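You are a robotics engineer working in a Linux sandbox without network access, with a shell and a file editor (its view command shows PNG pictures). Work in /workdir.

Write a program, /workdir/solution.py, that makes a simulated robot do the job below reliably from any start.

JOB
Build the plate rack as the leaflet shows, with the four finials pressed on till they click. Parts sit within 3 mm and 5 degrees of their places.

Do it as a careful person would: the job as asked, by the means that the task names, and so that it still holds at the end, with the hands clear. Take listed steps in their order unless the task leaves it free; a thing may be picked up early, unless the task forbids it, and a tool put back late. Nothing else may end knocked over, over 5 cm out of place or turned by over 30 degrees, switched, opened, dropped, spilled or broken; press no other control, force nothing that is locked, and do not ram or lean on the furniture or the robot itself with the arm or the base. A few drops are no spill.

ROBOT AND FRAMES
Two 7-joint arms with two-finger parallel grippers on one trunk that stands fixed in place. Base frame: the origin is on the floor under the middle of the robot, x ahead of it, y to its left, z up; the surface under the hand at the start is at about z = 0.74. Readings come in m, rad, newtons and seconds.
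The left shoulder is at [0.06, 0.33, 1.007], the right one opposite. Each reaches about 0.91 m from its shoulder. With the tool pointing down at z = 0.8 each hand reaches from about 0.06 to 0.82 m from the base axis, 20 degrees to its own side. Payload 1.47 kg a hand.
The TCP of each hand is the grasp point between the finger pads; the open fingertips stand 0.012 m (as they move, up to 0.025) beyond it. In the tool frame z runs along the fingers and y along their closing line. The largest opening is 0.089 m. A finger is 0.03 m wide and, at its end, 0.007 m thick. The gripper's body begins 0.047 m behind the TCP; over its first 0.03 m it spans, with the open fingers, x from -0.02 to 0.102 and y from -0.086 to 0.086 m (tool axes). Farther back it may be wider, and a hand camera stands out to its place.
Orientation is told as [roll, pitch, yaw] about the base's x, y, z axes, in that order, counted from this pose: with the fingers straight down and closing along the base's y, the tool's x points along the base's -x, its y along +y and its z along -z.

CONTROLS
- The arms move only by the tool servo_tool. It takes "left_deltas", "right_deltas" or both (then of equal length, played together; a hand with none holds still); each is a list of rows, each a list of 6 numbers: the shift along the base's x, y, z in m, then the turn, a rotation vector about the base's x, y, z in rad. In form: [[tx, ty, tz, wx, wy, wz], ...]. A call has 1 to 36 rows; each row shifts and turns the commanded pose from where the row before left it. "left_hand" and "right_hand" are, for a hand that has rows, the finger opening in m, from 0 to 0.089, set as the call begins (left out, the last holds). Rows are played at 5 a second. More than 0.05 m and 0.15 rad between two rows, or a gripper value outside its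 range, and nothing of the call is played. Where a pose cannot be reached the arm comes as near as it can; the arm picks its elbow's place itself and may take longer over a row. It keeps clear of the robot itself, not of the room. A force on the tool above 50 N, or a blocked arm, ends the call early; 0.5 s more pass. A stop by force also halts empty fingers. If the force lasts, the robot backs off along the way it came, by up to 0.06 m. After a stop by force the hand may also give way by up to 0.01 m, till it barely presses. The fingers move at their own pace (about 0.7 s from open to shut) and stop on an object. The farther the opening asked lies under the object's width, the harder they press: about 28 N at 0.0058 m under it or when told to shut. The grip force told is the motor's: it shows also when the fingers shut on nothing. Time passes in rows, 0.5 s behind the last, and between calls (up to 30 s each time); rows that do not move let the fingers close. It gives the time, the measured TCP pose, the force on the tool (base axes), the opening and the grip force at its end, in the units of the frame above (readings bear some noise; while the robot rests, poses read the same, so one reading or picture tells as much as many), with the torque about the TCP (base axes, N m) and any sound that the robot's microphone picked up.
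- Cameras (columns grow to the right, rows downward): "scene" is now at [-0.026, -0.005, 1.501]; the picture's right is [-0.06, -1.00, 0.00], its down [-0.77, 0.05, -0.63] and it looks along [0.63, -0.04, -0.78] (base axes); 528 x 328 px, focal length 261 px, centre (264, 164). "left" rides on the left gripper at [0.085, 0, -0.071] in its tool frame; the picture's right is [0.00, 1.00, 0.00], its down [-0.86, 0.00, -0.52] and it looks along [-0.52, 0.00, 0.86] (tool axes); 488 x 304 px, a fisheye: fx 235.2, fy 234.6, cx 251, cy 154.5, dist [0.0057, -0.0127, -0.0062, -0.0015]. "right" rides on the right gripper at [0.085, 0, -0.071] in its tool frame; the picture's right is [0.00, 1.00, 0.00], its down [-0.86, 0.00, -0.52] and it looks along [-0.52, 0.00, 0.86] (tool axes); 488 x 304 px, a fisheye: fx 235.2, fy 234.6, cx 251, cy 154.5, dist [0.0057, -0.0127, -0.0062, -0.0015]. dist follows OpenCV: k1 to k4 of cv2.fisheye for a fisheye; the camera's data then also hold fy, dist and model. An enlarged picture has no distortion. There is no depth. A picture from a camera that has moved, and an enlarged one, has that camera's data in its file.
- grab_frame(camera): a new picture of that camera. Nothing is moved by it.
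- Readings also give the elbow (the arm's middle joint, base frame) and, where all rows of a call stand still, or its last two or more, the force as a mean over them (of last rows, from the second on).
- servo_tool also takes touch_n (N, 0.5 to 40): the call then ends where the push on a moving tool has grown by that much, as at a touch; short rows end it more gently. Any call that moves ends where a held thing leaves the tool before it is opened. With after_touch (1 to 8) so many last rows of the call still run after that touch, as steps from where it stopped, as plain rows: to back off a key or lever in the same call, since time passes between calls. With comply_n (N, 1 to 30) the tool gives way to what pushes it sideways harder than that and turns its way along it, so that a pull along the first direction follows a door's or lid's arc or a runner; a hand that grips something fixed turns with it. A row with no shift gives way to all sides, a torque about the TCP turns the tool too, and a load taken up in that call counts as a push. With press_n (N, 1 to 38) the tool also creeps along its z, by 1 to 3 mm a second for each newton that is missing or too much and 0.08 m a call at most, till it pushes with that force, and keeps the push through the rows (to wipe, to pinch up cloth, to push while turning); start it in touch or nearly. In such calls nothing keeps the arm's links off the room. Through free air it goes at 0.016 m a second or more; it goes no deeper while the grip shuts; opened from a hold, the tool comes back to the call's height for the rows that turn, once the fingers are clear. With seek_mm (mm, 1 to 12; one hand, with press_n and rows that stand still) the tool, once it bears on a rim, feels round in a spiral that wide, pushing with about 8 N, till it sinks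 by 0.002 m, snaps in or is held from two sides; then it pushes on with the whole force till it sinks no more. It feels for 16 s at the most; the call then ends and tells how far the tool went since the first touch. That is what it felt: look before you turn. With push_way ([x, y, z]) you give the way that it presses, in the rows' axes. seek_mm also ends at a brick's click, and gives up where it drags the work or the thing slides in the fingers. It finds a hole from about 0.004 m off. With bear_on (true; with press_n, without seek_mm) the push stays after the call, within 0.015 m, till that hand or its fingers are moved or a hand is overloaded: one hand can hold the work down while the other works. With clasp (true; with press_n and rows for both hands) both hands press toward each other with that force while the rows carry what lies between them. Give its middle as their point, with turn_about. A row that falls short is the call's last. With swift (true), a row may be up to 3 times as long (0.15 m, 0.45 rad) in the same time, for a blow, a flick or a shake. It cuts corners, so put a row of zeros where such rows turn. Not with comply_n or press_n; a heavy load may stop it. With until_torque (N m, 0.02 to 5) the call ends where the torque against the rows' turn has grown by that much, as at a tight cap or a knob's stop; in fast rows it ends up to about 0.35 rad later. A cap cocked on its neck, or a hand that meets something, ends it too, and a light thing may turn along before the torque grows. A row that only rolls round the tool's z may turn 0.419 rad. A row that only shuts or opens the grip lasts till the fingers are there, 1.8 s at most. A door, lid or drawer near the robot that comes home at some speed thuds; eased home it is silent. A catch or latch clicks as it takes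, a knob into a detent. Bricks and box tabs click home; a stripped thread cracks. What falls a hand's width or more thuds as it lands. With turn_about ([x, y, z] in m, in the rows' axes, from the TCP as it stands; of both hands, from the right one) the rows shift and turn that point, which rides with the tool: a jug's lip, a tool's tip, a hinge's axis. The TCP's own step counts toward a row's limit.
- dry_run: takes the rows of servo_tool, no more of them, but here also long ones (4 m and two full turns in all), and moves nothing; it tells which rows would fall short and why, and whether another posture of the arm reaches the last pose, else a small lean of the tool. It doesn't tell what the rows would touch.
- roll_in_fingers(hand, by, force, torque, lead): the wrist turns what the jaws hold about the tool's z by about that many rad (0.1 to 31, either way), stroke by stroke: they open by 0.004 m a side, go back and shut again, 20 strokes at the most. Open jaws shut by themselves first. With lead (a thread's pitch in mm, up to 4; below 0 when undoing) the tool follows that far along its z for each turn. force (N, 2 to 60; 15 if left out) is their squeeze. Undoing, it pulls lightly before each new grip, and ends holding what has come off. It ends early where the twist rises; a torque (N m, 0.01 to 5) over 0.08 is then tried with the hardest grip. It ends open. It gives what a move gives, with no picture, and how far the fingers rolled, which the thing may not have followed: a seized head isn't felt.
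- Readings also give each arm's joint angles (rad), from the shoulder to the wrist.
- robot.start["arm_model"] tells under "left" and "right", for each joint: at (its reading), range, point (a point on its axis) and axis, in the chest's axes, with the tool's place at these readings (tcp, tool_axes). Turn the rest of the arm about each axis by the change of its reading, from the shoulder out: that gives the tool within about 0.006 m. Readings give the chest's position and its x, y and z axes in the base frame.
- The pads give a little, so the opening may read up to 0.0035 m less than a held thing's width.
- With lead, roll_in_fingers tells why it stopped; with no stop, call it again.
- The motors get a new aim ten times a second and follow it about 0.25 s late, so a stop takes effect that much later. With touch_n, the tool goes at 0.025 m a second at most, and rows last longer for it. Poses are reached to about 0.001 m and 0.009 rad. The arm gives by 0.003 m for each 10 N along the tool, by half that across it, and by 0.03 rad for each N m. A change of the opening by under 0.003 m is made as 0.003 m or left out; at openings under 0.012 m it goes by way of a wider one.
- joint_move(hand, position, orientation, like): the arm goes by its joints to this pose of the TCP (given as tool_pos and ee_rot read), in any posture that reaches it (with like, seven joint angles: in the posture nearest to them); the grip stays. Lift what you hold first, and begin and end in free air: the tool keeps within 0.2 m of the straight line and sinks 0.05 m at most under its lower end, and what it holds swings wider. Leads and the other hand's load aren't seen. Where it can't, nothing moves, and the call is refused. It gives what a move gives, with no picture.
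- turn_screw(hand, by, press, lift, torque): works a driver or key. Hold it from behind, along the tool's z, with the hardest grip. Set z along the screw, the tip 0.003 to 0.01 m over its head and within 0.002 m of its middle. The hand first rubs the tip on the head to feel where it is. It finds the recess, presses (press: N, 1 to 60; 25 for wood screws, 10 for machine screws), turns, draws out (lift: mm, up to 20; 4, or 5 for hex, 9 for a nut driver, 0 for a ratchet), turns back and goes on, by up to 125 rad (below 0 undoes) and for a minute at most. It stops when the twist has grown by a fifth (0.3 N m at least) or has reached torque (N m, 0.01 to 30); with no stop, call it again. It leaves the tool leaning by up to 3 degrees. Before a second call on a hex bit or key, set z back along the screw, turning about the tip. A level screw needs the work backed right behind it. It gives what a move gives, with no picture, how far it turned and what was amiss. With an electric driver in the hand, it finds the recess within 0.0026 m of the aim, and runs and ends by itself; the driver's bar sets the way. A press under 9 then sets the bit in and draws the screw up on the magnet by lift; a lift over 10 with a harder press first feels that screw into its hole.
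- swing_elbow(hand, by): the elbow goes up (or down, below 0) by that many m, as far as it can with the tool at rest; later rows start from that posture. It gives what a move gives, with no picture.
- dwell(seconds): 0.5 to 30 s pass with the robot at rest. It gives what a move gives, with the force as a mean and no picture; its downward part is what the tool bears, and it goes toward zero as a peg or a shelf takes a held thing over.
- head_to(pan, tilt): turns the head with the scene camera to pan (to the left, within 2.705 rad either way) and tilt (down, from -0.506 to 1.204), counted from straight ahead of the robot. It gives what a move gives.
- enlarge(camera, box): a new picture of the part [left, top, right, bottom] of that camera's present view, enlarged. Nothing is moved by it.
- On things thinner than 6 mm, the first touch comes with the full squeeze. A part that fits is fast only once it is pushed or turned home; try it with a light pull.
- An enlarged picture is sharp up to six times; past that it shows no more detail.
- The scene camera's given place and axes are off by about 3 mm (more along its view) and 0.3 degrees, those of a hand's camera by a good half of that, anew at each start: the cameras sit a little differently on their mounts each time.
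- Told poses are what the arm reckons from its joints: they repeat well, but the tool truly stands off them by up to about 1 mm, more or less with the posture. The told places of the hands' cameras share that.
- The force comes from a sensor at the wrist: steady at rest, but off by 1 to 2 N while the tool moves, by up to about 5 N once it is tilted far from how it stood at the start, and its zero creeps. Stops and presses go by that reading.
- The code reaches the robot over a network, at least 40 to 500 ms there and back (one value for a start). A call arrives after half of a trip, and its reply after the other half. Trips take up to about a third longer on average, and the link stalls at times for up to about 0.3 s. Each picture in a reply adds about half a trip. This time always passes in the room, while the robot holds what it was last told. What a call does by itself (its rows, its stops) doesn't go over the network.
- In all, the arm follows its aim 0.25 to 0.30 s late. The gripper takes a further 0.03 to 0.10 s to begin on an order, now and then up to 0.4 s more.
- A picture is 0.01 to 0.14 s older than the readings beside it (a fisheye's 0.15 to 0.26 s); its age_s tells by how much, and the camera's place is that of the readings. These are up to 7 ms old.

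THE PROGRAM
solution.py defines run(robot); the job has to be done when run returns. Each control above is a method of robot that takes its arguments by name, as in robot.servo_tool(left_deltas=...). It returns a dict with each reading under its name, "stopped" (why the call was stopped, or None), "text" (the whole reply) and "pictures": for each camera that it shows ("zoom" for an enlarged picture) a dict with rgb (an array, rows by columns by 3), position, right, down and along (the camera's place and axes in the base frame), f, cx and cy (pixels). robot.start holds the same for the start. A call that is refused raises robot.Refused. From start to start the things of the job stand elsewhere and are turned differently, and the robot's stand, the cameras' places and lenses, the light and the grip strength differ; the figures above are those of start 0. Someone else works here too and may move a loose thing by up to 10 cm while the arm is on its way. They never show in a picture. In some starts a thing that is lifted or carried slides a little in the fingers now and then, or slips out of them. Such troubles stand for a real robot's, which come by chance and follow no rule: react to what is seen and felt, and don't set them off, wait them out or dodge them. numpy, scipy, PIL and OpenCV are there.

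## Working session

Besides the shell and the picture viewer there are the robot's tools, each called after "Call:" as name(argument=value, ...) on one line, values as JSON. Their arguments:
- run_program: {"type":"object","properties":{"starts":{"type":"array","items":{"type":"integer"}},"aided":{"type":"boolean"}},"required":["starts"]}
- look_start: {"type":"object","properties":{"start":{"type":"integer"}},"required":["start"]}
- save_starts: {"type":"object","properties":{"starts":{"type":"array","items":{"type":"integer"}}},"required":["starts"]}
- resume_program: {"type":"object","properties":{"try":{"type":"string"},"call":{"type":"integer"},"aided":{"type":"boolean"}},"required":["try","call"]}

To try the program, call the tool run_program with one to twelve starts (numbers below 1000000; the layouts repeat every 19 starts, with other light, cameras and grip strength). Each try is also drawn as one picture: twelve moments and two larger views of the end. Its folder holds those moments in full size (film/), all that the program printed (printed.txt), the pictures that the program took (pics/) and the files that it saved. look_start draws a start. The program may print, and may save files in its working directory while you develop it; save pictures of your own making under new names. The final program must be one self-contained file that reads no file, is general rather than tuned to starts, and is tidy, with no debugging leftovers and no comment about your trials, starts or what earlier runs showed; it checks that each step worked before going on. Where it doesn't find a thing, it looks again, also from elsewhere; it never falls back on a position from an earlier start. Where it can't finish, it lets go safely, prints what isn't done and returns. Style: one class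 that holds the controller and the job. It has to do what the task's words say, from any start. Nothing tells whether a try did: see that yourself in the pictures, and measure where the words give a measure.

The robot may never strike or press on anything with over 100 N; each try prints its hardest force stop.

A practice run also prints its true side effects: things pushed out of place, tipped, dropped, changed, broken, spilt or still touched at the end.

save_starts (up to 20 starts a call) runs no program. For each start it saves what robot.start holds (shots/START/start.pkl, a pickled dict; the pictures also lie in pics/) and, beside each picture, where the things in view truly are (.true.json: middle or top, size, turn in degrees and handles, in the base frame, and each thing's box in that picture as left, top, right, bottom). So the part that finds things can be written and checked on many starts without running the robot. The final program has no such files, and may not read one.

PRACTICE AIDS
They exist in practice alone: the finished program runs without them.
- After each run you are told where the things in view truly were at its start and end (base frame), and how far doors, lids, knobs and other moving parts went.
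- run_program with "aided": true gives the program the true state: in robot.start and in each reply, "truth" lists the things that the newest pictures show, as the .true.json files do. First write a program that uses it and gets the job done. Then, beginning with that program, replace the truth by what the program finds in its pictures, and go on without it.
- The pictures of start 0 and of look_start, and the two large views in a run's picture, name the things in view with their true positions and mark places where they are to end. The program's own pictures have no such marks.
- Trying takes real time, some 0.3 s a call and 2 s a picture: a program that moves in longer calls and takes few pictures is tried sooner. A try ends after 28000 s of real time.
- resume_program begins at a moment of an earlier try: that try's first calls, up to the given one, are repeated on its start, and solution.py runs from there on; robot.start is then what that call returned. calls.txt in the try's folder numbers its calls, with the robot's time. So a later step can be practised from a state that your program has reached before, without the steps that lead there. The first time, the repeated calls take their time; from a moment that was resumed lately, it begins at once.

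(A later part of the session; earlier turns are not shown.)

```bash
cd /workdir && cat src/d_stray.py src/e_plan.py
```

```text
    # ------------------------------------------------------------------ finding parts that fell

    def expected(self, view):
        """What the model puts at each pixel: its depth, and the name of its colour."""
        size = np.array(view.rgb.shape[1::-1])
        pixels = np.stack(np.meshgrid(*map(np.arange, size)), -1)
        far = apply(view.pose, 2 * np.dstack([(pixels - view.centre) / view.f, np.ones(size[::-1])]))
        share, colour = np.zeros(size[::-1]), np.full(size[::-1], 'table', 'U6')
        bodies = [(solid, 'hand') for solid in view.screens]
        # The leaflet's print is masked, but not its foot, against which parts come to rest.
        bodies += [(solid, COLOUR[thing.kind]) for thing in self.things for solid in
                   solids(thing.kind, thing.pose @ pose(0.06 * UP * (thing.kind == 'leaflet')))]
        for solid, name in bodies:
            grow = {'hand': 0.003, 'paper': 0.02}.get(name, 0.001)
            ends = project(view, corners((solid[0], solid[1] + grow, False)))[0]
            ends = np.clip(ends, 0, size).astype(int)
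            box = np.s_[ends[:, 1].min():ends[:, 1].max() + 2, ends[:, 0].min():ends[:, 0].max() + 2]
            nearness = crossing(far[box], view.pose[:3, 3], solid, grow)
            colour[box][nearness > share[box]] = name
            share[box] = np.maximum(share[box], nearness)
        return 2 * (1 - share) * ~np.isin(colour, ('hand', 'paper')), colour

    def clues(self, view, kind):
        """The view with only those edges and colours that speak for an unknown part of a kind."""
        depth, colour = self.expected(view)
        edge = self.edge_points(view, self.things)
        along = edge.normals[:, ::-1] * (1, -1) * 16 * edge.unit[:, None]
        unknown = np.ones(depth.shape, np.uint8)
        cv2.polylines(unknown, np.stack([edge.pixels - along / 2, edge.pixels + along / 2], 1).astype(np.int32),
                      False, 0, 5)
        masks, own = self.colours(view.rgb, view.camera), COLOUR[kind]
        other = masks['table'] | masks['orange' if own == 'wood' else 'wood']
        hue = np.where(masks[own], np.where(colour == own, 0.2, 1.0), -1.0 * other)
        self.edge_maps(view, 1)
        return SimpleNamespace(pose=view.pose, f=view.f, centre=view.centre, depth=depth,
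                               hue=blur(hue, 2), maps={0: view.maps[0] * unknown * (depth > 0)})

    @staticmethod
    def pixels_of(clue, points):
        """The rows and columns of points in a view, and which of them nothing hides."""
        pixels, depth = project(clue, points)
        inside = np.clip(pixels + 0.5, 0, np.array(clue.depth.shape[::-1]) - 1)
        at = inside[..., 1].astype(int), inside[..., 0].astype(int)
        return at, (inside == pixels + 0.5).all(-1) & (depth < clue.depth[at] + 0.004)

    def likeness(self, clues, kind, middles, axes, blurred):
        """How well sticks with these middles and axes (length, width, thickness) suit the clues."""
        if kind in BOARDS:
            half = np.array(BOARDS[kind][0]) / 2
            along = np.linspace(-0.95, 0.95, 12) * half[0]
        else:
            along = np.linspace(-0.9, 0.9, 10) * middle_of(kind)[2]
            radius = np.interp(along + middle_of(kind)[2], *TURNED[kind].T[::-1])
        line = middles[:, None] + along[:, None] * axes[:, None, 0]
        height = line[..., 2] - self.table
        over_base = distance(middles * (1, 1, 0) + self.table * UP, solids('base', self.base.pose)[0]) < 0.01
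        score = 40 * np.minimum(height.min(1) - 0.004, 0) - np.where(over_base, 0.7, 2) * height.mean(1)
        for clue in clues:
            side = np.cross(axes[:, 0], middles - clue.pose[:3, 3])
            side /= length(side)[:, None]
            if kind in BOARDS:
                radius = (abs(np.einsum('nij,nj->ni', axes, side)) @ half)[:, None]
            normal = project(clue, middles + 0.001 * side)[0] - project(clue, middles)[0]
            direction = np.round(np.arctan2(normal[:, 1], normal[:, 0]) * 12 / np.pi).astype(int) % 12
            scale = clue.f / length(middles[0] - clue.pose[:3, 3])
            maps = self.edge_maps(clue, int(2 ** np.clip(np.round(np.log2(blurred * scale)), 0, 4)))
            edges = []
            for sign in (1, -1):
                at, shown = self.pixels_of(clue, line + sign * radius[..., None] * side[:, None])
                edges.append(maps[(direction[:, None], *at)] * shown)
            at, shown = self.pixels_of(clue, line)
            merit = np.minimum(*edges) + np.mean(edges, 0) + clue.hue[at] - 0.5
            score += (merit * shown).mean(1) / len(clues)
        return score

    def stray_poses(self, views, kind, spot, radius):
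        """The likeliest poses of an unknown part of a kind that lies or stands near a spot."""
        clues = [self.clues(view, kind) for view in views]
        points = self.random.uniform((-radius, -radius, 0.003), (radius, radius, 0.22), (360000, 3))
        points += (*spot[:2], self.table)
        points = points[self.table_top[cell_of(points)]]
        promise = np.zeros(len(points))
        for clue in clues:
            at, shown = self.pixels_of(clue, points)
            promise += shown * (clue.hue + 2 * blur(clue.maps[0].max(0), 5) - 0.5)[at]
        seeds = np.repeat(points[np.argsort(-promise)[:3000]], 20, 0)
        lying = self.random.normal(size=seeds.shape)
        lying[:, 2] *= self.random.random(len(seeds)) ** 2
        ways = np.where(self.random.random((len(seeds), 1)) < 0.1, UP, lying / length(lying)[:, None])
        reach = BOARDS[kind][0][0] / 2 if kind in BOARDS else middle_of(kind)[2]
        tries = np.c_[seeds + reach * ways * self.random.uniform(-1, 1, (len(seeds), 1)), ways,
                      self.random.normal(size=seeds.shape) * 0.3 + UP]
        for blurred, keep in ((0.007, 600), (0.005, 300), (0.004, 150), (0.003, 80), (0.002, 40), (0.001, 40)):
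            ways = tries[:, 3:6] / length(tries[:, 3:6])[:, None]
            across = np.cross(tries[:, 6:], ways)
            across /= length(across)[:, None]
            axes = np.stack([ways, across, np.cross(ways, across)], 1)
            score = self.likeness(clues, kind, tries[:, :3], axes, blurred)
            order = np.argsort(-score)
            places = np.unique(np.round(tries[order, :3] / (3 * blurred)), axis=0, return_index=True)[1]
            best = order[np.sort(places)[:keep]]
            found = [(tries[k, :3], axes[k]) for k in best if score[k] > 0.1]
            parents = np.repeat(np.c_[tries[best, :3], ways[best], axes[best, 2]], 12000 // keep, 0)
            noise = self.random.normal(size=parents.shape) * np.repeat((0.6, 0.7 / reach, 100), 3)
            noise[:, :3] += 2 * self.random.normal(size=(len(noise), 1)) * parents[:, 3:6]
            tries = parents + blurred * noise * self.random.random((len(noise), 1))
        return found

    def find_stray(self, views, kind, spot, radius, need):
        """An unknown part of a kind that at least two of the views show, or None."""
        tried, found, known = [], [], self.things
        for middle, axes in self.stray_poses(views, kind, spot, radius):
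            if len(tried) == 3 or any(length(middle - other) < 0.02 for other in tried):
                continue
            tried.append(middle)
            if kind in BOARDS:
                turns = [axes.T @ turn([roll, 0, 0]) for roll in (0, -0.6, 0.6, np.pi / 2)]
                sigma = (0.006, 0.003, 0.003, 0.15, 0.02, 0.02)
            elif kind == 'finial':
                turns = [np.eye(3)] + [turn(yaw * UP) @ turn([0, np.pi / 2, 0])
                                       for yaw in np.arange(8) * np.pi / 4]
                sigma = (0.002, 0.002, 0.002, 0.15, 0.15, FIXED)
            else:
                turns = [axes[[1, 2, 0]].T @ turn([flip, 0, 0]) for flip in (0, np.pi)]
                sigma = (0.002, 0.002, 0.005, 0.03, 0.03, FIXED)
            guesses = [[thing_at(kind, pose(middle, axes) @ pose(-middle_of(kind)))] for axes in turns]
            found.append(self.adopt(views, guesses, sigma, need, pose(middle_of(kind))))
            self.things = known
        found = [group for group in found if group and group.support >= 2
                 and lowest(kind, group.things[0].pose) > self.table - 0.008]
        return max(found, key=lambda group: group.quality).things[0] if found else None

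    def settle(self, part):
        """Corrects the pose of a part that was found, by what it must be resting on."""
        kind = part.kind
        if part.pose[2, 2] < 0 and kind in REVERSIBLE:
            part.pose = part.pose @ flip_of(kind)
        if kind == 'finial' and lean_of(part.pose) < 0.6:
            part.pose = pose(centre_of(part) - middle_of(kind))
        if lowest(kind, part.pose) < self.table + 0.004:
            part.pose = raised(part.pose, self.table - lowest(kind, part.pose))
        for slot in self.open_slots(kind):
            place = self.base.pose @ pose(slot)
            off = apply(inverse(place), centre_of(part)) - middle_of(kind)
            depth = 0.002 if kind in BOARDS else ENTRY[kind] - 0.003
            askew = kind in BOARDS and abs(wrap(yaw_of(part.pose) - yaw_of(place), np.pi)) > 0.03
            if length(off[:2]) < 0.004 and -0.005 < off[2] < depth and lean_of(part.pose) < 0.08 and not askew:
                part.pose, part.state, part.slot = raised(place, off[2]), 'started', slot

    def scout(self, spot, radius):
        """Views of the ground round a spot: one by the head, and two from hands held high."""
        points = corners((pose(spot), np.array([radius, radius, 0.02]), True))
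        self.use(None)
        views = [self.look('scene', points)]
        hands = sorted(SIDE, key=lambda hand: -length(spot - SHOULDER[hand]))
        for off, hand in itertools.product((0, 0.9, -0.9), hands):
            tools = (self.vantage(hand, spot, off, away) for away in np.arange(0.26, 0.6, 0.03))
            tool = next((t for t in tools if t is not None and t[2, 3] > self.table + HEADROOM), None)
            if tool is not None and len(views) < 3:
                self.use(hand)
                self.travel(hand, tool, grip=0.089)
                views.append(self.look(hand, points))
        return views

    def likely_spots(self, kind):
        """Where a part was last seen, stray patches of its colour, hidden places, then everywhere."""
        top = self.top
        spots = [self.last_seen[kind][:3, 3]] if kind in self.last_seen else []
        spots += [blob.mean(0) for blob in self.blobs(top, getattr(top, COLOUR[kind]), 0.0001, 0.02)][:3]
        spots += [self.along_sight(top, thing.pose[:3, 3] + 0.1 * UP, self.table)
                  for thing in self.all_of('holder', 'base')]
        spots += [(self.table_edge + x, y) for y in (0.18, -0.18, 0.52, -0.52) for x in (0.14, 0.48)]
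        spots = np.array([(*spot[:2], self.table + 0.02) for spot in spots])
        return [spot for k, spot in enumerate(spots) if (length(spots[:k] - spot) > 0.07).all()]

    def hunt(self, kind):
        """Searches the table for a missing part, and measures it. Returns if it was found."""
        for spot in self.likely_spots(kind):
            part = self.find_stray(self.scout(spot, 0.2), kind, spot, 0.25, 0.55)
            if part is not None:
                spot, radius = centre_of(part), 0.17 if kind in BOARDS else 0.04 + middle_of(kind)[2]
                part = self.find_stray(self.scout(spot, radius), kind, spot, radius, 0.65)
            if part is not None:
                self.things.append(part)
                self.settle(part)
                return True
        return False

    def take_stock(self):
        """Hunts for the missing parts; one that is not found waits until its turn has come."""
        for kind, slots in SLOTS.items():
            while len(self.all_of(kind)) < len(slots) and kind not in self.lost:
                if not self.hunt(kind):
                    self.lost.add(kind)

    # ------------------------------------------------------------------ planning

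    def hand_skin(self, opening):
        """Points on the hand in the tool's frame, and the room that each should be given."""
        key = round(opening, 3)
        if key not in self.skins:
            steps = 4 * [0.006] + 2 * [0.01] + [0.013, 0.013, 0.02, 0.013, 0.013]
            patches = [skin(solid, step) for solid, step in zip(hand_solids(np.eye(4), key), steps)]
            room = [np.full(len(patch), 0.005 * (k > 5)) for k, patch in enumerate(patches)]
            self.skins[key] = np.concatenate(patches), np.concatenate(room)
        return self.skins[key]

    def gap(self, points, room=0.0, skip=()):
        """The least distance from these points to any known thing, up to 0.06."""
        least = 0.06
        low, high = points.min(0) - least - np.max(room), points.max(0) + least + np.max(room)
        for thing in self.things:
            if not any(thing is other for other in skip):
                for solid in solids(thing.kind, thing.pose):
                    extent = abs(solid[0][:3, :3]) @ solid[1]
                    if ((solid[0][:3, 3] + extent > low) & (solid[0][:3, 3] - extent < high)).all():
                        least = min(least, (distance(points, solid) - room).min())
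        return least

    def clearance(self, hand, tool, opening, skip=()):
        """The hand's distance from the things on the table; below zero if it meets the table."""
        points, room = self.hand_skin(opening)
        points = apply(tool, points)
        wrist = wrist_of(hand, tool)
        above = min((points[:, 2] - room).min() + 0.001, wrist[2] - 0.06) - self.table
        if above < 0:
            return above
        return min(self.gap(points, room, skip), self.gap(wrist[None], 0.06, skip))

    def can_reach(self, hand, tool):
        """Whether a pose is in reach, and not like one that has failed."""
        return reachable(hand, tool) and not any(
            hand == other and apart(tool, failed) < 0.02 for other, failed in self.shunned)

    @staticmethod
    def part_skin(kind, frame):
        return np.concatenate([skin(solid, 0.01) for solid in solids(kind, frame)])

    @staticmethod
    def drawn_in(hand, tool):
        """The pose, brought toward the shoulder until the arm reaches it."""
        tool = tool.copy()
        while stretch(hand, tool) > 0.638:
            tool[:3, 3] -= 0.002 * unit(tool[:3, 3] - SHOULDER[hand])
        return tool

    def route(self, hand, goal, opening=None):
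        """Tool poses that lead to a goal, by the lowest way over everything in between."""
        start, opening = self.aim[hand], self.opening(hand) if opening is None else opening
        load = self.held if self.held is not None and self.held.hand == hand else None
        carried = self.part_skin(load.kind, load.grip) if load else None

        def room(tool):
            least = self.clearance(hand, tool, opening, [load])
            if load is None:
                return least
            points = apply(tool, carried)
            return min(least, self.gap(points, skip=[load]), points[:, 2].min() - self.table)

        def is_clear(tool):
            need = [at_end + 0.5 * length(tool[:2, 3] - end[:2, 3])
                    + 0.05 * abs(heading_of(tool) - heading_of(end)) for end, at_end in ends]
            return room(tool) > min(0.02, *need) - 0.001

        ends = [(end, room(end)) for end in (start, goal)]
        # Out of a tight place, or into one, the hand may have to go along its fingers.
        for backs in (0, 0), (0.08, 0), (0, 0.08), (0.08, 0.08):
            first, last = (end @ pose(-back * UP) for end, back in zip((start, goal), backs))
            for level in min(first[2, 3], last[2, 3]) + np.arange(0, 0.36, 0.015):
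                tops = [self.drawn_in(hand, raised(end, level - end[2, 3]))
                        for end in (first, last) if level > end[2, 3]]
                marks = [start, *[first][:bool(backs[0])], *tops, *[last][:bool(backs[1])], goal]
                way = [self.drawn_in(hand, step) for a, b in zip(marks, marks[1:])
                       for step in between(a, b, 0.039)][:-1] + [goal]
                if all(is_clear(tool) for a, b in zip([start] + way, way) for tool in between(a, b, 0.015)):
                    return way
        self.shunned.append((hand, goal))
        raise RuntimeError(f'there is no free way for the {hand} hand')

    def travel(self, hand, goal, grip=None):
        self.glide(hand, *self.route(hand, goal, grip), grip=grip)

    def stance(self, hand, part, frame, grip, lift, taking=False):
        """The best way to stand the hand on a part at that pose: (cost, tool, opening) or None."""
        options, best = [], None
        for twin in twins(part.kind, frame, bearing(hand, frame)):
            tool = twin @ grip.pose
            poses = tool, raised(tool, lift)
            if all(self.can_reach(hand, p) for p in poses):
                off = abs(heading_of(tool) - bearing(hand, tool))
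                strain = max(0.0, *(abs(stretch(hand, p) - 0.45) - 0.155 for p in poses))
                options.append((0.25 * off * (part.kind in TURNED) + 0.3 * max(0.0, off - 1.3)
                                + 8 * strain + abs(tool[2, 1]), tool))
        gaps = (0.01, 0.006, 0.003) if taking else (0.004,)
        for (cost, tool), gap in itertools.product(sorted(options, key=lambda o: o[0]), gaps):
            cost, opening = cost + 40 * (gaps[0] - gap), grip.width + 2 * gap
            if best and cost >= best[0]:
                continue
            free = self.clearance(hand, tool, opening, [part])
            cost += 120 * max(0.0, 0.005 - free)
            if free > 0.0005 and not (best and cost >= best[0]) and not (taking and any(
                    self.clearance(hand, raised(tool, h), opening) < 0 for h in (0.003, 0.02, 0.05))):
                best = (cost, tool, opening)
        return best

    def any_take(self, part):
        """The handiest way to take a part, wherever it is to go: (cost, tool, opening) or None."""
        takes = (self.stance(hand, part, self.levelled(part), grip, 0.05, taking=True)
                 for grip in sorted(grips(part.kind), key=lambda grip: grip.cost) for hand in SIDE)
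        return next(filter(None, takes), None)

    def plan(self, part, goal, aside=False):
        """Chooses a hand and a grip that bring a part to its place in the rack, or to one aside."""
        best, source = None, self.levelled(part)
        low = 0.019 if part.kind == 'dowel' and not aside else 0.005
        high = 0.012 + (0.03 if aside else ENTRY[part.kind])
        ways = [(grip.cost + 0.05 * (hand != self.working) + self.unrest * self.random.random(), hand, grip)
                for grip in grips(part.kind) for hand in SIDE if grip.usual or aside or off_kilter(part)]
        for cost, hand, grip in sorted(ways, key=lambda way: way[0]):
            if best and cost >= best.cost:
                break
            take = self.stance(hand, part, source, grip, 0.05, taking=True)
            if take is None or (best and cost + take[0] >= best.cost):
                continue
            give = self.stance(hand, part, raised(goal, low), grip, high - low)
            if give and not (best and cost + take[0] + give[0] >= best.cost):
                best = SimpleNamespace(cost=cost + take[0] + give[0], hand=hand, opening=take[2],
                                       width=grip.width, take=inverse(source) @ take[1],
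                                       hold=inverse(give[1]) @ raised(goal, low))
        return best

    def levelled(self, part):
        """A part's pose for gripping: a bar as the jaws will square it, resting as low as it does."""
        if part.kind not in BOARDS:
            return part.pose
        roll = roll_of(part.pose)
        rest = np.sign(roll) * np.pi / 2 * off_kilter(part)
        frame = part.pose @ about_middle(part.kind, turn([rest - roll, 0, 0]))
        return raised(frame, max(lowest(part.kind, part.pose), self.table) - lowest(part.kind, frame))

    @staticmethod
    def postures(part):
        """Lists of the ways in which a part may be left on the table, the most useful first."""
        if part.kind in BOARDS:
            # A bar on its edge is let go past its tipping point, so that it falls flat.
            roll = turn([0.9 * off_kilter(part), 0, 0])
            return [[turn(yaw * UP) @ roll for yaw in np.arange(4 if off_kilter(part) else 2) * np.pi / 2]]
        lying = [turn(yaw * UP) @ turn([0, np.pi / 2, 0]) for yaw in np.arange(-2, 6) * np.pi / 4]
        return [[np.eye(3)], lying] if off_kilter(part) else [[np.eye(3)]]

    def free_spots(self, part, shun=None):
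        """Poses on bare table for a part, near ones first, and well away from a shunned point."""
        kind, start = part.kind, centre_of(part)[:2]

        def is_free(spot, margin):
            points = self.part_skin(kind, spot)
            return (points[:, 0].min() > self.table_edge + 0.02 and self.gap(points, skip=[part]) > margin
                    and not self.in_the_way(part, spot, 0.05))

        places = [np.array([x, y, 0]) for x in np.arange(self.table_edge + 0.06, 0.7, 0.03)
                  for y in np.arange(-0.57, 0.58, 0.03)]
        places = [place for place in places if self.bare[cell_of(place)] > 0.03
                  and (shun is None or length((place - shun)[:2]) > 0.18)]
        for margin, postures in itertools.product((0.045, 0.025), self.postures(part)):
            spots = [pose(place, axes) @ pose(-middle_of(kind)) for place in places for axes in postures]
            spots.sort(key=lambda spot: length(apply(spot, middle_of(kind))[:2] - start)
                       + 0.1 * (kind in BOARDS) * abs(wrap(yaw_of(spot) - yaw_of(part.pose), np.pi)))
            spots = (raised(spot, self.table - lowest(kind, spot)) for spot in spots)
            free = (spot for spot in spots if is_free(spot, margin))
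            yield from itertools.islice(free, 20)
            yield from itertools.islice(free, 0, 600, 23)

    def sweep(self, site):
        """The base's poses on its way to a site."""
        shift = site[:3, 3] - self.base.pose[:3, 3]
        return [pose(share * shift) @ self.base.pose
                for share in np.linspace(0, 1, 2 + int(length(shift) / 0.02))]

    def in_the_way(self, thing, frame, margin, site=None):
        """Whether the base would come too near to a thing at that pose on its way to the site."""
        points = self.part_skin(thing.kind, frame)
        gaps = [distance(points, solids('base', step)[0]).min()
                for step in self.sweep(self.site if site is None else site)]
        return (min(gaps) < min(margin, gaps[0] - 0.002)
                or (thing.state == 'loose' and gaps[-1] < margin))

    def usable(self, part, frame):
        """Whether a part at that pose could be stood up, or taken to its slots once the rack stands."""
        known, was = self.things, part.pose
        part.pose = frame
        if off_kilter(part):
            plan = self.plan(part, pose((*frame[:2, 3], self.table)), aside=True)
            part.pose = was
            return plan is not None and plan.cost < 2.2
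        earlier = list(SLOTS)[:list(SLOTS).index(part.kind)]
        self.things = [thing for thing in known if thing.kind not in ('base', *earlier)]
        self.things += [thing_at(kind, self.site @ pose(slot)) for kind in earlier for slot in SLOTS[kind]]
        self.things.append(thing_at('base', self.site))
        plans = [self.plan(part, self.site @ pose(slot)) for slot in self.open_slots(part.kind)]
        self.things, part.pose = known, was
        good = sum(plan is not None and plan.cost < 1.6 + self.unrest for plan in plans)
        return good >= min(2, len(plans))

    def drag_way(self, part):
        """A hand, its pose on top of a part, and a stroke that brings the part to where it can be taken."""
        points, was = self.part_skin(part.kind, part.pose), part.pose
        axis = was[:3, 0 if part.kind in BOARDS else 2]
        tight = min(self.gap(points, skip=[part]), 0.0) - 0.002
        options = []
        for reach, angle in itertools.product((0.04, 0.08, 0.14), np.arange(16) * np.pi / 8):
            stroke = reach * turn(angle * UP)[:, 0]
            # What rolls under the fingers goes half as far as they do.
            rolled = (stroke - axis * (stroke @ axis)) * (part.kind in TURNED)
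            gaps = [self.gap(points + share * (stroke - rolled / 2), skip=[part]) for share in spread(0, 1.1, 0.2)]
            if length(rolled) < 0.045 and min(gaps) > tight and (points + stroke)[:, 0].min() > self.table_edge:
                options.append((0.2 * reach - gaps[-1] + 0.02 * self.unrest * self.random.random(),
                                angle, stroke, rolled))
        for _, angle, stroke, rolled in sorted(options, key=lambda option: option[0])[:20]:
            part.pose = pose(stroke - rolled / 2) @ was
            takeable, part.pose = self.any_take(part), was
            for tilt, along, swing, hand in itertools.product(
                    (0, 0.3, 0.6), (0, -0.25, 0.25, -0.45, 0.45), (0, np.pi, np.pi / 2, -np.pi / 2), SIDE if takeable else ()):
                spot = centre_of(part) + along * np.ptp(points @ axis) * axis
                spot[2] = points[length(points[:, :2] - spot[:2]) < 0.016, 2].max()
                axes = tool_axes(wrap(angle + swing), tilt)
                for lead in (-rolled / 4, 0.004 * stroke / length(stroke)):
                    tool = pose(spot + lead - axes @ (-0.015 * (tilt > 0), 0, fingertip(0)), axes)
                    path = [raised(tool, 0.02)] + [pose(share * stroke) @ tool for share in np.linspace(0, 1, 5)]
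                    if all(reachable(hand, step) and self.clearance(hand, step, 0.0, [part]) > 0.001 for step in path):
                        return hand, tool, stroke
        return None

    def tow_pose(self, shift):
        """A hand, and the pose that dips its fingers' corners into two holes of the base."""
        for tilt, row in itertools.product((0.6, 0.5, 0.75), sorted(ROWS, reverse=True)):
            spot = apply(self.base.pose, (0, row, 0.015))
            heading = wrap(yaw_of(self.base.pose) - np.pi / 2, np.pi)
            axes, ahead = tool_axes(heading, tilt), np.array([np.cos(heading), np.sin(heading), 0])
            corner = spot - 0.007 / np.tan(2 * tilt) * ahead
            tool = pose(corner - axes @ (-0.015, 0, fingertip(TOW_OPENING)), axes)
            path = [raised(tool, 0.05)] + [pose(share * shift) @ tool for share in np.linspace(0, 1, 5)]
            for hand in sorted(SIDE, key=lambda hand: abs(stretch(hand, tool) - 0.55)):
                if all(reachable(hand, step) and stretch(hand, step) > 0.26
                       and self.clearance(hand, step, TOW_OPENING, self.all_of('base', 'finial')) > 0.004
                       for step in path):
                    return hand, tool
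        return None

    def choose_site(self):
        """The nearest place for the base at which the hands reach the whole rack with ease."""
        def strain(site):
            ends = apply(site, SLOTS['post'])[:, :2]
            reach = {hand: length(ends - SHOULDER[hand][:2]) for hand in SIDE}
            middles = apply(site, [(-0.05, y, 0) for y in ROWS])[:, :2]
            over = [reach['left'].max() - 0.765, np.minimum(*reach.values()).max() - 0.68,
                    length(middles - SHOULDER['right'][:2]).max() - 0.675]
            shift = length(site[:2, 3] - self.base.pose[:2, 3])
            return shift + 0.08 * (shift > 0) + 5 * np.maximum(over, 0).sum()

        steps = 0.015 * np.arange(-20, 21)
        sites = sorted((pose((x, y, 0)) @ self.base.pose for x in steps for y in steps), key=strain)
        best = (np.inf, self.base.pose)
        for site in sites:
            cost, shift = strain(site), site[:3, 3] - self.base.pose[:3, 3]
            if cost > best[0]:
                break
            if shift.any() and corners(solids('base', site)[0])[:, 0].min() < self.table_edge + 0.03:
                continue
            for thing in self.things:
                if thing.state in ('fixed', 'loose') and cost < best[0]:
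                    price = {'finial': 0.04, 'rail': 0.15, 'strip': 0.15}.get(thing.kind, 2.0)
                    cost += price if self.in_the_way(thing, thing.pose, 0.018, site) else 0
                    if thing.kind in ('rail', 'strip'):
                        near = distance(self.part_skin(thing.kind, thing.pose), solids('base', site)[0])
                        cost += 2 * max(0.0, 0.065 - np.median(near))
            if cost < best[0] and (not shift.any() or self.tow_pose(shift)):
                best = (cost, site)
        return best[1]
```

```bash
cd /workdir && head -330 src/f_job.py
```

```text
    # ------------------------------------------------------------------ getting ready

    def vantage(self, hand, point, off, away=0.28):
        """A tool pose from which the hand's camera looks at a point, or None."""
        for tilt in np.arange(0.1, 1.2, 0.1):
            tool = pose((0, 0, 0), tool_axes(bearing(hand, pose(point)) + off, tilt))
            eye = tool @ self.eye[hand]
            tool[:3, 3] = point - away * eye[:3, 2] - eye[:3, 3]
            if self.can_reach(hand, tool) and self.clearance(hand, tool, 0.089) > 0.025:
                return tool
        return None

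    def calibrate(self):
        """Measures how the three cameras sit, from views of the base out of several directions."""
        base = self.base
        views = [self.look_at('scene', [base])]
        found = self.group([base], (0.004, 0.004, FIXED, FIXED, FIXED, 0.02))
        matches = self.fit(views, [found])
        for hand in ('right', 'left'):
            for offs in ((-1.0, -0.7, -0.4), (0.0,), (1.0, 0.7, 0.4)):
                tools = (self.vantage(hand, apply(base.pose, 0.022 * UP), off) for off in offs)
                tool = next((tool for tool in tools if tool is not None), None)
                if tool is None:
                    continue
                self.use(hand)
                self.travel(hand, tool, grip=0.089)
                view = self.look_at(hand, [base])
                found = self.group([base], (0.005, 0.005, 0.003, 0.005, 0.005, 0.01))
                seen = self.fit([view], [found])
                if found.quality < 0.6 or length(base.pose[:3, 3] - found.start[:3, 3]) > 0.015:
                    base.pose = found.start
                    raise RuntimeError('the base is not where it was seen')
                self.learn_colours(view)
                matches += seen
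        base.pose = upright((*base.pose[:2, 3], TABLE), yaw_of(base.pose))
        found = self.group([base], (0.02, 0.02, 0.002, FIXED, FIXED, 0.05))
        mounts = dict(self.mount)
        for match in matches:
            match.group, match.trust = found, match.trust * (abs(match.miss) < 1.2) * 0.02
            match.view.pose = match.view.told @ twist(mounts[match.view.camera])
        for _ in range(4):
            self.adjust(matches, [found], mounts, MOUNT_DOUBT, np.inf)
        self.mount = mounts
        self.things = [base]
        self.table = base.pose[2, 3]

    def learn_colours(self, view):
        """Notes how the table and the base's wood look to a hand's camera."""
        tints = self.tints(view.rgb)
        spots = [(x, y, 0.022) for x in PITCHES for y in (-0.02, 0, 0.02)]
        wood = np.median(sample(tints, project(view, apply(self.base.pose, [spots]))[0])[0], 0)
        lit = tints[tints[..., 2] > wood[2] - 1.0]
        table = np.median(lit[lit[:, 0] < np.percentile(lit[:, 0], 15) + 0.03], 0)
        self.palette.setdefault(view.camera, [table, wood[0] - table[0]])

    def make_room(self):
        """Slides the base to where both hands reach it, after clearing its way."""
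        self.take_stock()
        self.site = self.choose_site()
        for part in self.all_of(*SLOTS, state='loose'):
            if self.in_the_way(part, part.pose, 0.018) or (
                    part.kind == 'finial' and not self.usable(part, part.pose)):
                self.shift_aside(part)
        shift = self.site[:3, 3] - self.base.pose[:3, 3]
        if length(shift) > 0.005:
            self.slide_base(shift)
        if length(self.site[:2, 3] - self.base.pose[:2, 3]) > 0.025:
            raise RuntimeError('the base did not slide to its site')
        self.site = self.base.pose

    def slide_base(self, shift):
        """Hooks the fingertips into the base's holes and tows it along the table."""
        stand, was = self.tow_pose(shift), self.base.pose
        if stand is None:
            raise RuntimeError('no hand gets at the base')
        hand, hooked = stand
        self.use(hand)
        self.travel(hand, raised(hooked, 0.05), grip=TOW_OPENING)
        views = [self.look_at(camera, [self.base], 0.02) for camera in (hand, 'scene')]
        if not self.refit(views, self.rack_group(0.004)):
            raise RuntimeError('the base is not where it was seen')
        hooked = self.base.pose @ inverse(was) @ hooked
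        self.glide(hand, raised(hooked, 0.02), pace=0.012)
        if self.feel(hand, (raised(hooked, -0.004), 0.002), force=3.0) > 0.0075:
            raise RuntimeError('the fingers missed the holes of the base')
        self.move(hand, (raised(self.aim[hand], -0.001), 0.002))
        start = self.aim[hand]
        goal = pose(shift * (1 + 0.003 / length(shift))) @ start
        for _ in range(3):
            if self.feel(hand, (goal, 0.005), force=14.0) < 0.008:
                break
        moved = (self.tool(hand)[:3, 3] - start[:3, 3]) * (1, 1, 0)
        self.shift_group(self.rack_group(), np.r_[self.base.pose[:3, :3].T @ moved, 0, 0, 0])
        self.ease(hand)
        self.move(hand, (raised(self.aim[hand], 0.012), 0.004))
        self.glide(hand, self.drawn_in(hand, raised(self.aim[hand], 0.05)), pace=0.012)
        views = [self.look_at(camera, [self.base], 0.02) for camera in (hand, 'scene')]
        if not self.refit(views, self.rack_group(0.006)):
            raise RuntimeError('the base did not follow the fingers')

    # ------------------------------------------------------------------ handling parts

    def pick(self, part, goal, plan, aside=False):
        """Checks a part from close by, takes it and lifts it."""
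        for _ in range(3):
            hand, planned = plan.hand, self.levelled(part) @ plan.take
            self.use(hand)
            self.travel(hand, raised(planned, 0.05), grip=plan.opening)
            self.check_part(hand, part)
            take = self.levelled(part) @ plan.take
            if apart(planned, take) < 0.006 and self.clearance(hand, take, plan.opening, [part]) > 0:
                break
            plan = self.plan(part, goal, aside)
            if plan is None:
                raise RuntimeError(f'a {part.kind} cannot be taken where it lies')
        else:
            raise RuntimeError(f'a {part.kind} does not hold still')
        self.move(hand, (raised(take, 0.04), 0.01))
        if self.feel(hand, (raised(take, 0.006), 0.005), (take, 0.002), force=3.5) > 0.003:
            self.shunned.append((hand, take))
            raise RuntimeError(f'the fingers met something on their way to a {part.kind}')
        if self.now['stopped']:
            self.move(hand, (raised(self.aim[hand], 0.0015), 0.002))
        self.set_grip(hand, 0.0)
        if abs(self.opening(hand) - plan.width) > 0.005:
            self.set_grip(hand, plan.opening)
            self.forget(part)
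            raise RuntimeError(f'the fingers did not close on a {part.kind}')
        # Of the part's equivalent frames, the model keeps the one that is to meet the goal.
        part.pose, part.hand, part.width, part.slot = take @ plan.hold, hand, plan.width, None
        self.held, part.state, part.grip = part, 'held', self.centred(part, hand)
        self.glide(hand, raised(self.aim[hand], 0.035), pace=0.012)

    def check_part(self, hand, part):
        """Measures a loose part from above."""
        views = [self.look_at(hand, [part], 0.03)]
        if part.kind in BOARDS or off_kilter(part):
            views.append(self.look_at('scene', [part], 0.03))
        if self.refit(views, self.loose_group(part)) is False:
            self.forget(part)
            raise RuntimeError(f'a {part.kind} is not where it was seen')

    def centred(self, part, hand):
        """A part's pose in the tool's frame once the jaws have closed on it."""
        grip = inverse(self.tool(hand)) @ part.pose
        axis = grip[:3, 0 if part.kind in BOARDS else 2]
        square = Rotation.align_vectors([axis * (1, 0, 1)], [axis])[0].as_matrix()
        pads = pose(fingertip(part.width) * UP)
        grip = pads @ pose(rotation=square) @ inverse(pads) @ grip
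        return pose((0, -solids(part.kind, grip)[0][0][1, 3], 0)) @ grip

    def set_down(self, spot):
        """Leaves the held part on the table and takes the hand off it."""
        part, hand = self.held, self.held.hand
        self.travel(hand, raised(spot @ inverse(part.grip), 0.025))
        self.measure_hold(SURE_HOLD, SLID_HOLD)
        down = spot @ inverse(part.grip)
        self.travel(hand, raised(down, 0.02))
        self.feel(hand, (raised(down, 0.008), 0.005), (raised(down, -0.006), 0.002), force=2.5)
        self.let_go(hand, part.width + 0.01)
        part.pose = spot
        part.pose = self.levelled(part)
        back = self.aim[hand] @ pose(-0.025 * UP)
        self.glide(hand, back, self.drawn_in(hand, raised(back, 0.03)), pace=0.012)
        self.check_part(hand, part)

    def shift_aside(self, part, shun=None):
        """Moves a part to a free place from which it can be used. Returns if there was a way."""
        if self.any_take(part):
            for spot in self.free_spots(part, shun):
                plan = self.plan(part, spot, aside=True)
                if plan and self.usable(part, spot):
                    self.pick(part, spot, plan, aside=True)
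                    self.set_down(spot)
                    return True
        return False

    def put_away(self):
        """Leaves the held part on the nearest free place that its grip allows."""
        part = self.held
        grip = SimpleNamespace(pose=inverse(part.grip), width=part.width)
        for spot in self.free_spots(part):
            give = self.stance(part.hand, part, raised(spot, 0.005), grip, 0.03)
            if give:
                part.grip = inverse(give[1]) @ raised(spot, 0.005)
                return self.set_down(spot)
        raise RuntimeError(f'there is no free place for the {part.kind}')

    def dig_out(self, part):
        """Frees a part that no hand can take: moves a loose thing from beside it, or drags it out."""
        known = self.things
        others = [thing for thing in known if thing.state in ('loose', 'stored') and thing is not part]
        self.things = [thing for thing in known if not any(thing is other for other in others)]
        take = self.any_take(part)
        self.things = known

        def clear(points, margin):
            gaps = [min(distance(points, solid).min() for solid in solids(other.kind, other.pose))
                    for other in others]
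            return any(gaps[k] < margin and self.shift_aside(others[k], centre_of(part))
                       for k in np.argsort(gaps)[:4])

        if take and clear(np.concatenate([apply(raised(take[1], h), self.hand_skin(take[2])[0])
                                          for h in (0, 0.03)]), 0.01):
            return
        if not self.drag(part) and not clear(self.part_skin(part.kind, part.pose), 0.07):
            raise RuntimeError(f'no hand gets at a {part.kind}')

    def drag(self, part):
        """Draws a part into the open under the shut fingers. Returns if there was a way."""
        way = self.drag_way(part)
        if way:
            hand, tool, stroke = way
            self.use(hand)
            self.travel(hand, raised(tool, 0.015), grip=0.0)
            self.feel(hand, (raised(tool, -0.008), 0.002), force=5.0)
            self.feel(hand, (pose(stroke) @ self.aim[hand], 0.005), force=12.0)
            part.pose = pose(stroke) @ part.pose
            self.forget(part)
            self.glide(hand, self.drawn_in(hand, raised(self.aim[hand], 0.06)), pace=0.012)
        return way is not None

    def place_of(self, part):
        return self.base.pose @ pose(part.slot)

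    def seating(self):
        """The tool pose that has the held part in its place."""
        return self.place_of(self.held) @ inverse(self.held.grip)

    def measure_hold(self, *doubts):
        """Fits the held part and the rack in the same pictures. Returns if both were found."""
        part, hand = self.held, self.held.hand
        if part.kind in BOARDS:
            close = self.look_at(hand, [part])
        else:
            close = self.look(hand, corners((part.pose, np.array([0.06, 0.06, 0.001]), True)))
        views = [close, self.look_at('scene', self.rack() + [part], 0.0)]
        pads = self.tool(hand) @ pose((fingertip(part.width) - 0.005) * UP)
        for slide, swing, doubt, need in doubts:
            poses = [(thing, thing.pose) for thing in self.things]
            rack = self.rack_group(doubt)
            hold = self.group([part], (slide, 0.0004, slide, 0.004, swing, 0.004), pads)
            self.fit(views, [rack, hold])
            if (rack.quality > 0.5 or rack.count < 40) and (hold.quality >= need or hold.count < 12):
                part.grip = inverse(self.tool(hand)) @ part.pose
                return True
            for thing, frame in poses:
                thing.pose = frame
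        return False

    def showing_pose(self, over):
        """A tool pose near another, at which the held part's foot is seen against the bare table."""
        part, hand = self.held, self.held.hand
        for away in (0.05, 0.07, 0.1, 0.14, 0.19):
            tools = [pose(away * turn(angle * UP)[:, 0]) @ over for angle in np.arange(12) * np.pi / 6]
            for tool in sorted(tools, key=lambda tool: apart(tool, self.aim[hand])):
                foot, eye = (tool @ part.grip)[:3, 3], (tool @ self.eye[hand])[:3, 3]
                sight = foot + np.linspace(0, 0.2, 20)[:, None] * unit(foot - eye)
                if (self.can_reach(hand, tool) and self.gap(sight, skip=[part]) > 0.015
                        and self.clearance(hand, tool, part.width, [part]) > 0.01):
                    return tool
        return over

    def align(self):
        """Holds the part just over its slot. Returns the tool pose that seats it."""
        part, hand = self.held, self.held.hand
        above = ENTRY[part.kind] + 0.009

        def over(extra):
            if not reachable(hand, raised(self.seating(), above)):
                raise RuntimeError(f'the hand cannot hold the {part.kind} over its place')
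            return raised(self.seating(), above + extra)

        def measure(*doubts):
            if not self.measure_hold(*doubts):
                raise RuntimeError(f'the {part.kind} in the hand and the rack cannot be made out')

        # A dowel's foot does not show against the rail, so its hold is measured beside the rack.
        for _ in range(4 * (part.kind == 'dowel')):
            self.travel(hand, self.showing_pose(over(0.005)))
            measure(SHOWN_HOLD, SLID_HOLD)
            if lean_of(part.pose) < 0.03:
                break
        self.travel(hand, over(0.005))
        for _ in range(5):
            measure(*(KNOWN_HOLDS if part.kind == 'dowel' else (SURE_HOLD, SLID_HOLD)))
            level = self.tool(hand)[2, 3] - self.seating()[2, 3]
            off = untwist(inverse(self.tool(hand)) @ raised(self.seating(), level))
            if length(off[:3]) > 0.008 or length(off[3:]) > 0.06:
                self.travel(hand, over(0.005))
                continue
            self.glide(hand, over(0.0), pace=0.01)
            if length(off[:3]) < 0.004 and length(off[3:]) < 0.03:
                way = self.place_of(part)[:3, 3] - part.pose[:3, 3]
                return pose(self.tool(hand)[:3, 3] + way, self.seating()[:3, :3])
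        raise RuntimeError(f'the {part.kind} does not come to rest over its place')

    def insert(self, slot):
        """Lowers the held part into its slot, lets it go there and presses it home."""
        part, hand = self.held, self.held.hand
        part.slot = slot
        for _ in range(4):
            seated = self.align()
            over = self.aim[hand]
            lifts = np.arange(0, ENTRY[part.kind], 0.0005)
            early = next((lift for lift in lifts
                          if self.clearance(hand, raised(seated, lift), part.width, [part]) > 0.0012), None)
            if early is None:
                raise RuntimeError(f'the fingers are in the way of the {part.kind}')
            if self.lower(seated, early):
                break
            self.glide(hand, over, pace=0.008)
        else:
            raise RuntimeError(f'the {part.kind} does not go into its place')
        self.let_go(hand, part.width + 0.009)
        part.pose, part.state = self.place_of(part), 'started'
        clear = raised(seated, max(ENTRY[part.kind] + 0.012, 0.04))
        self.move(hand, (raised(self.aim[hand], 0.008), 0.004), (clear, 0.015))
        if part.kind == 'dowel':
            part.pose = raised(part.pose, ENTRY['dowel'] - 0.004)
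            self.tamp(part, 0.022)
        if part.kind == 'dowel' or (part.kind == 'finial' and not self.clicked):
            self.tamp(part)
        self.check_seat(part)

    def height_of(self, part):
        """How far the highest end of a part stands over its place."""
        place = self.place_of(part)
        ends = [(x, 0, 0) for x in (PITCHES[0], PITCHES[-1])] if part.kind in BOARDS else [(0, 0, 0)]
```

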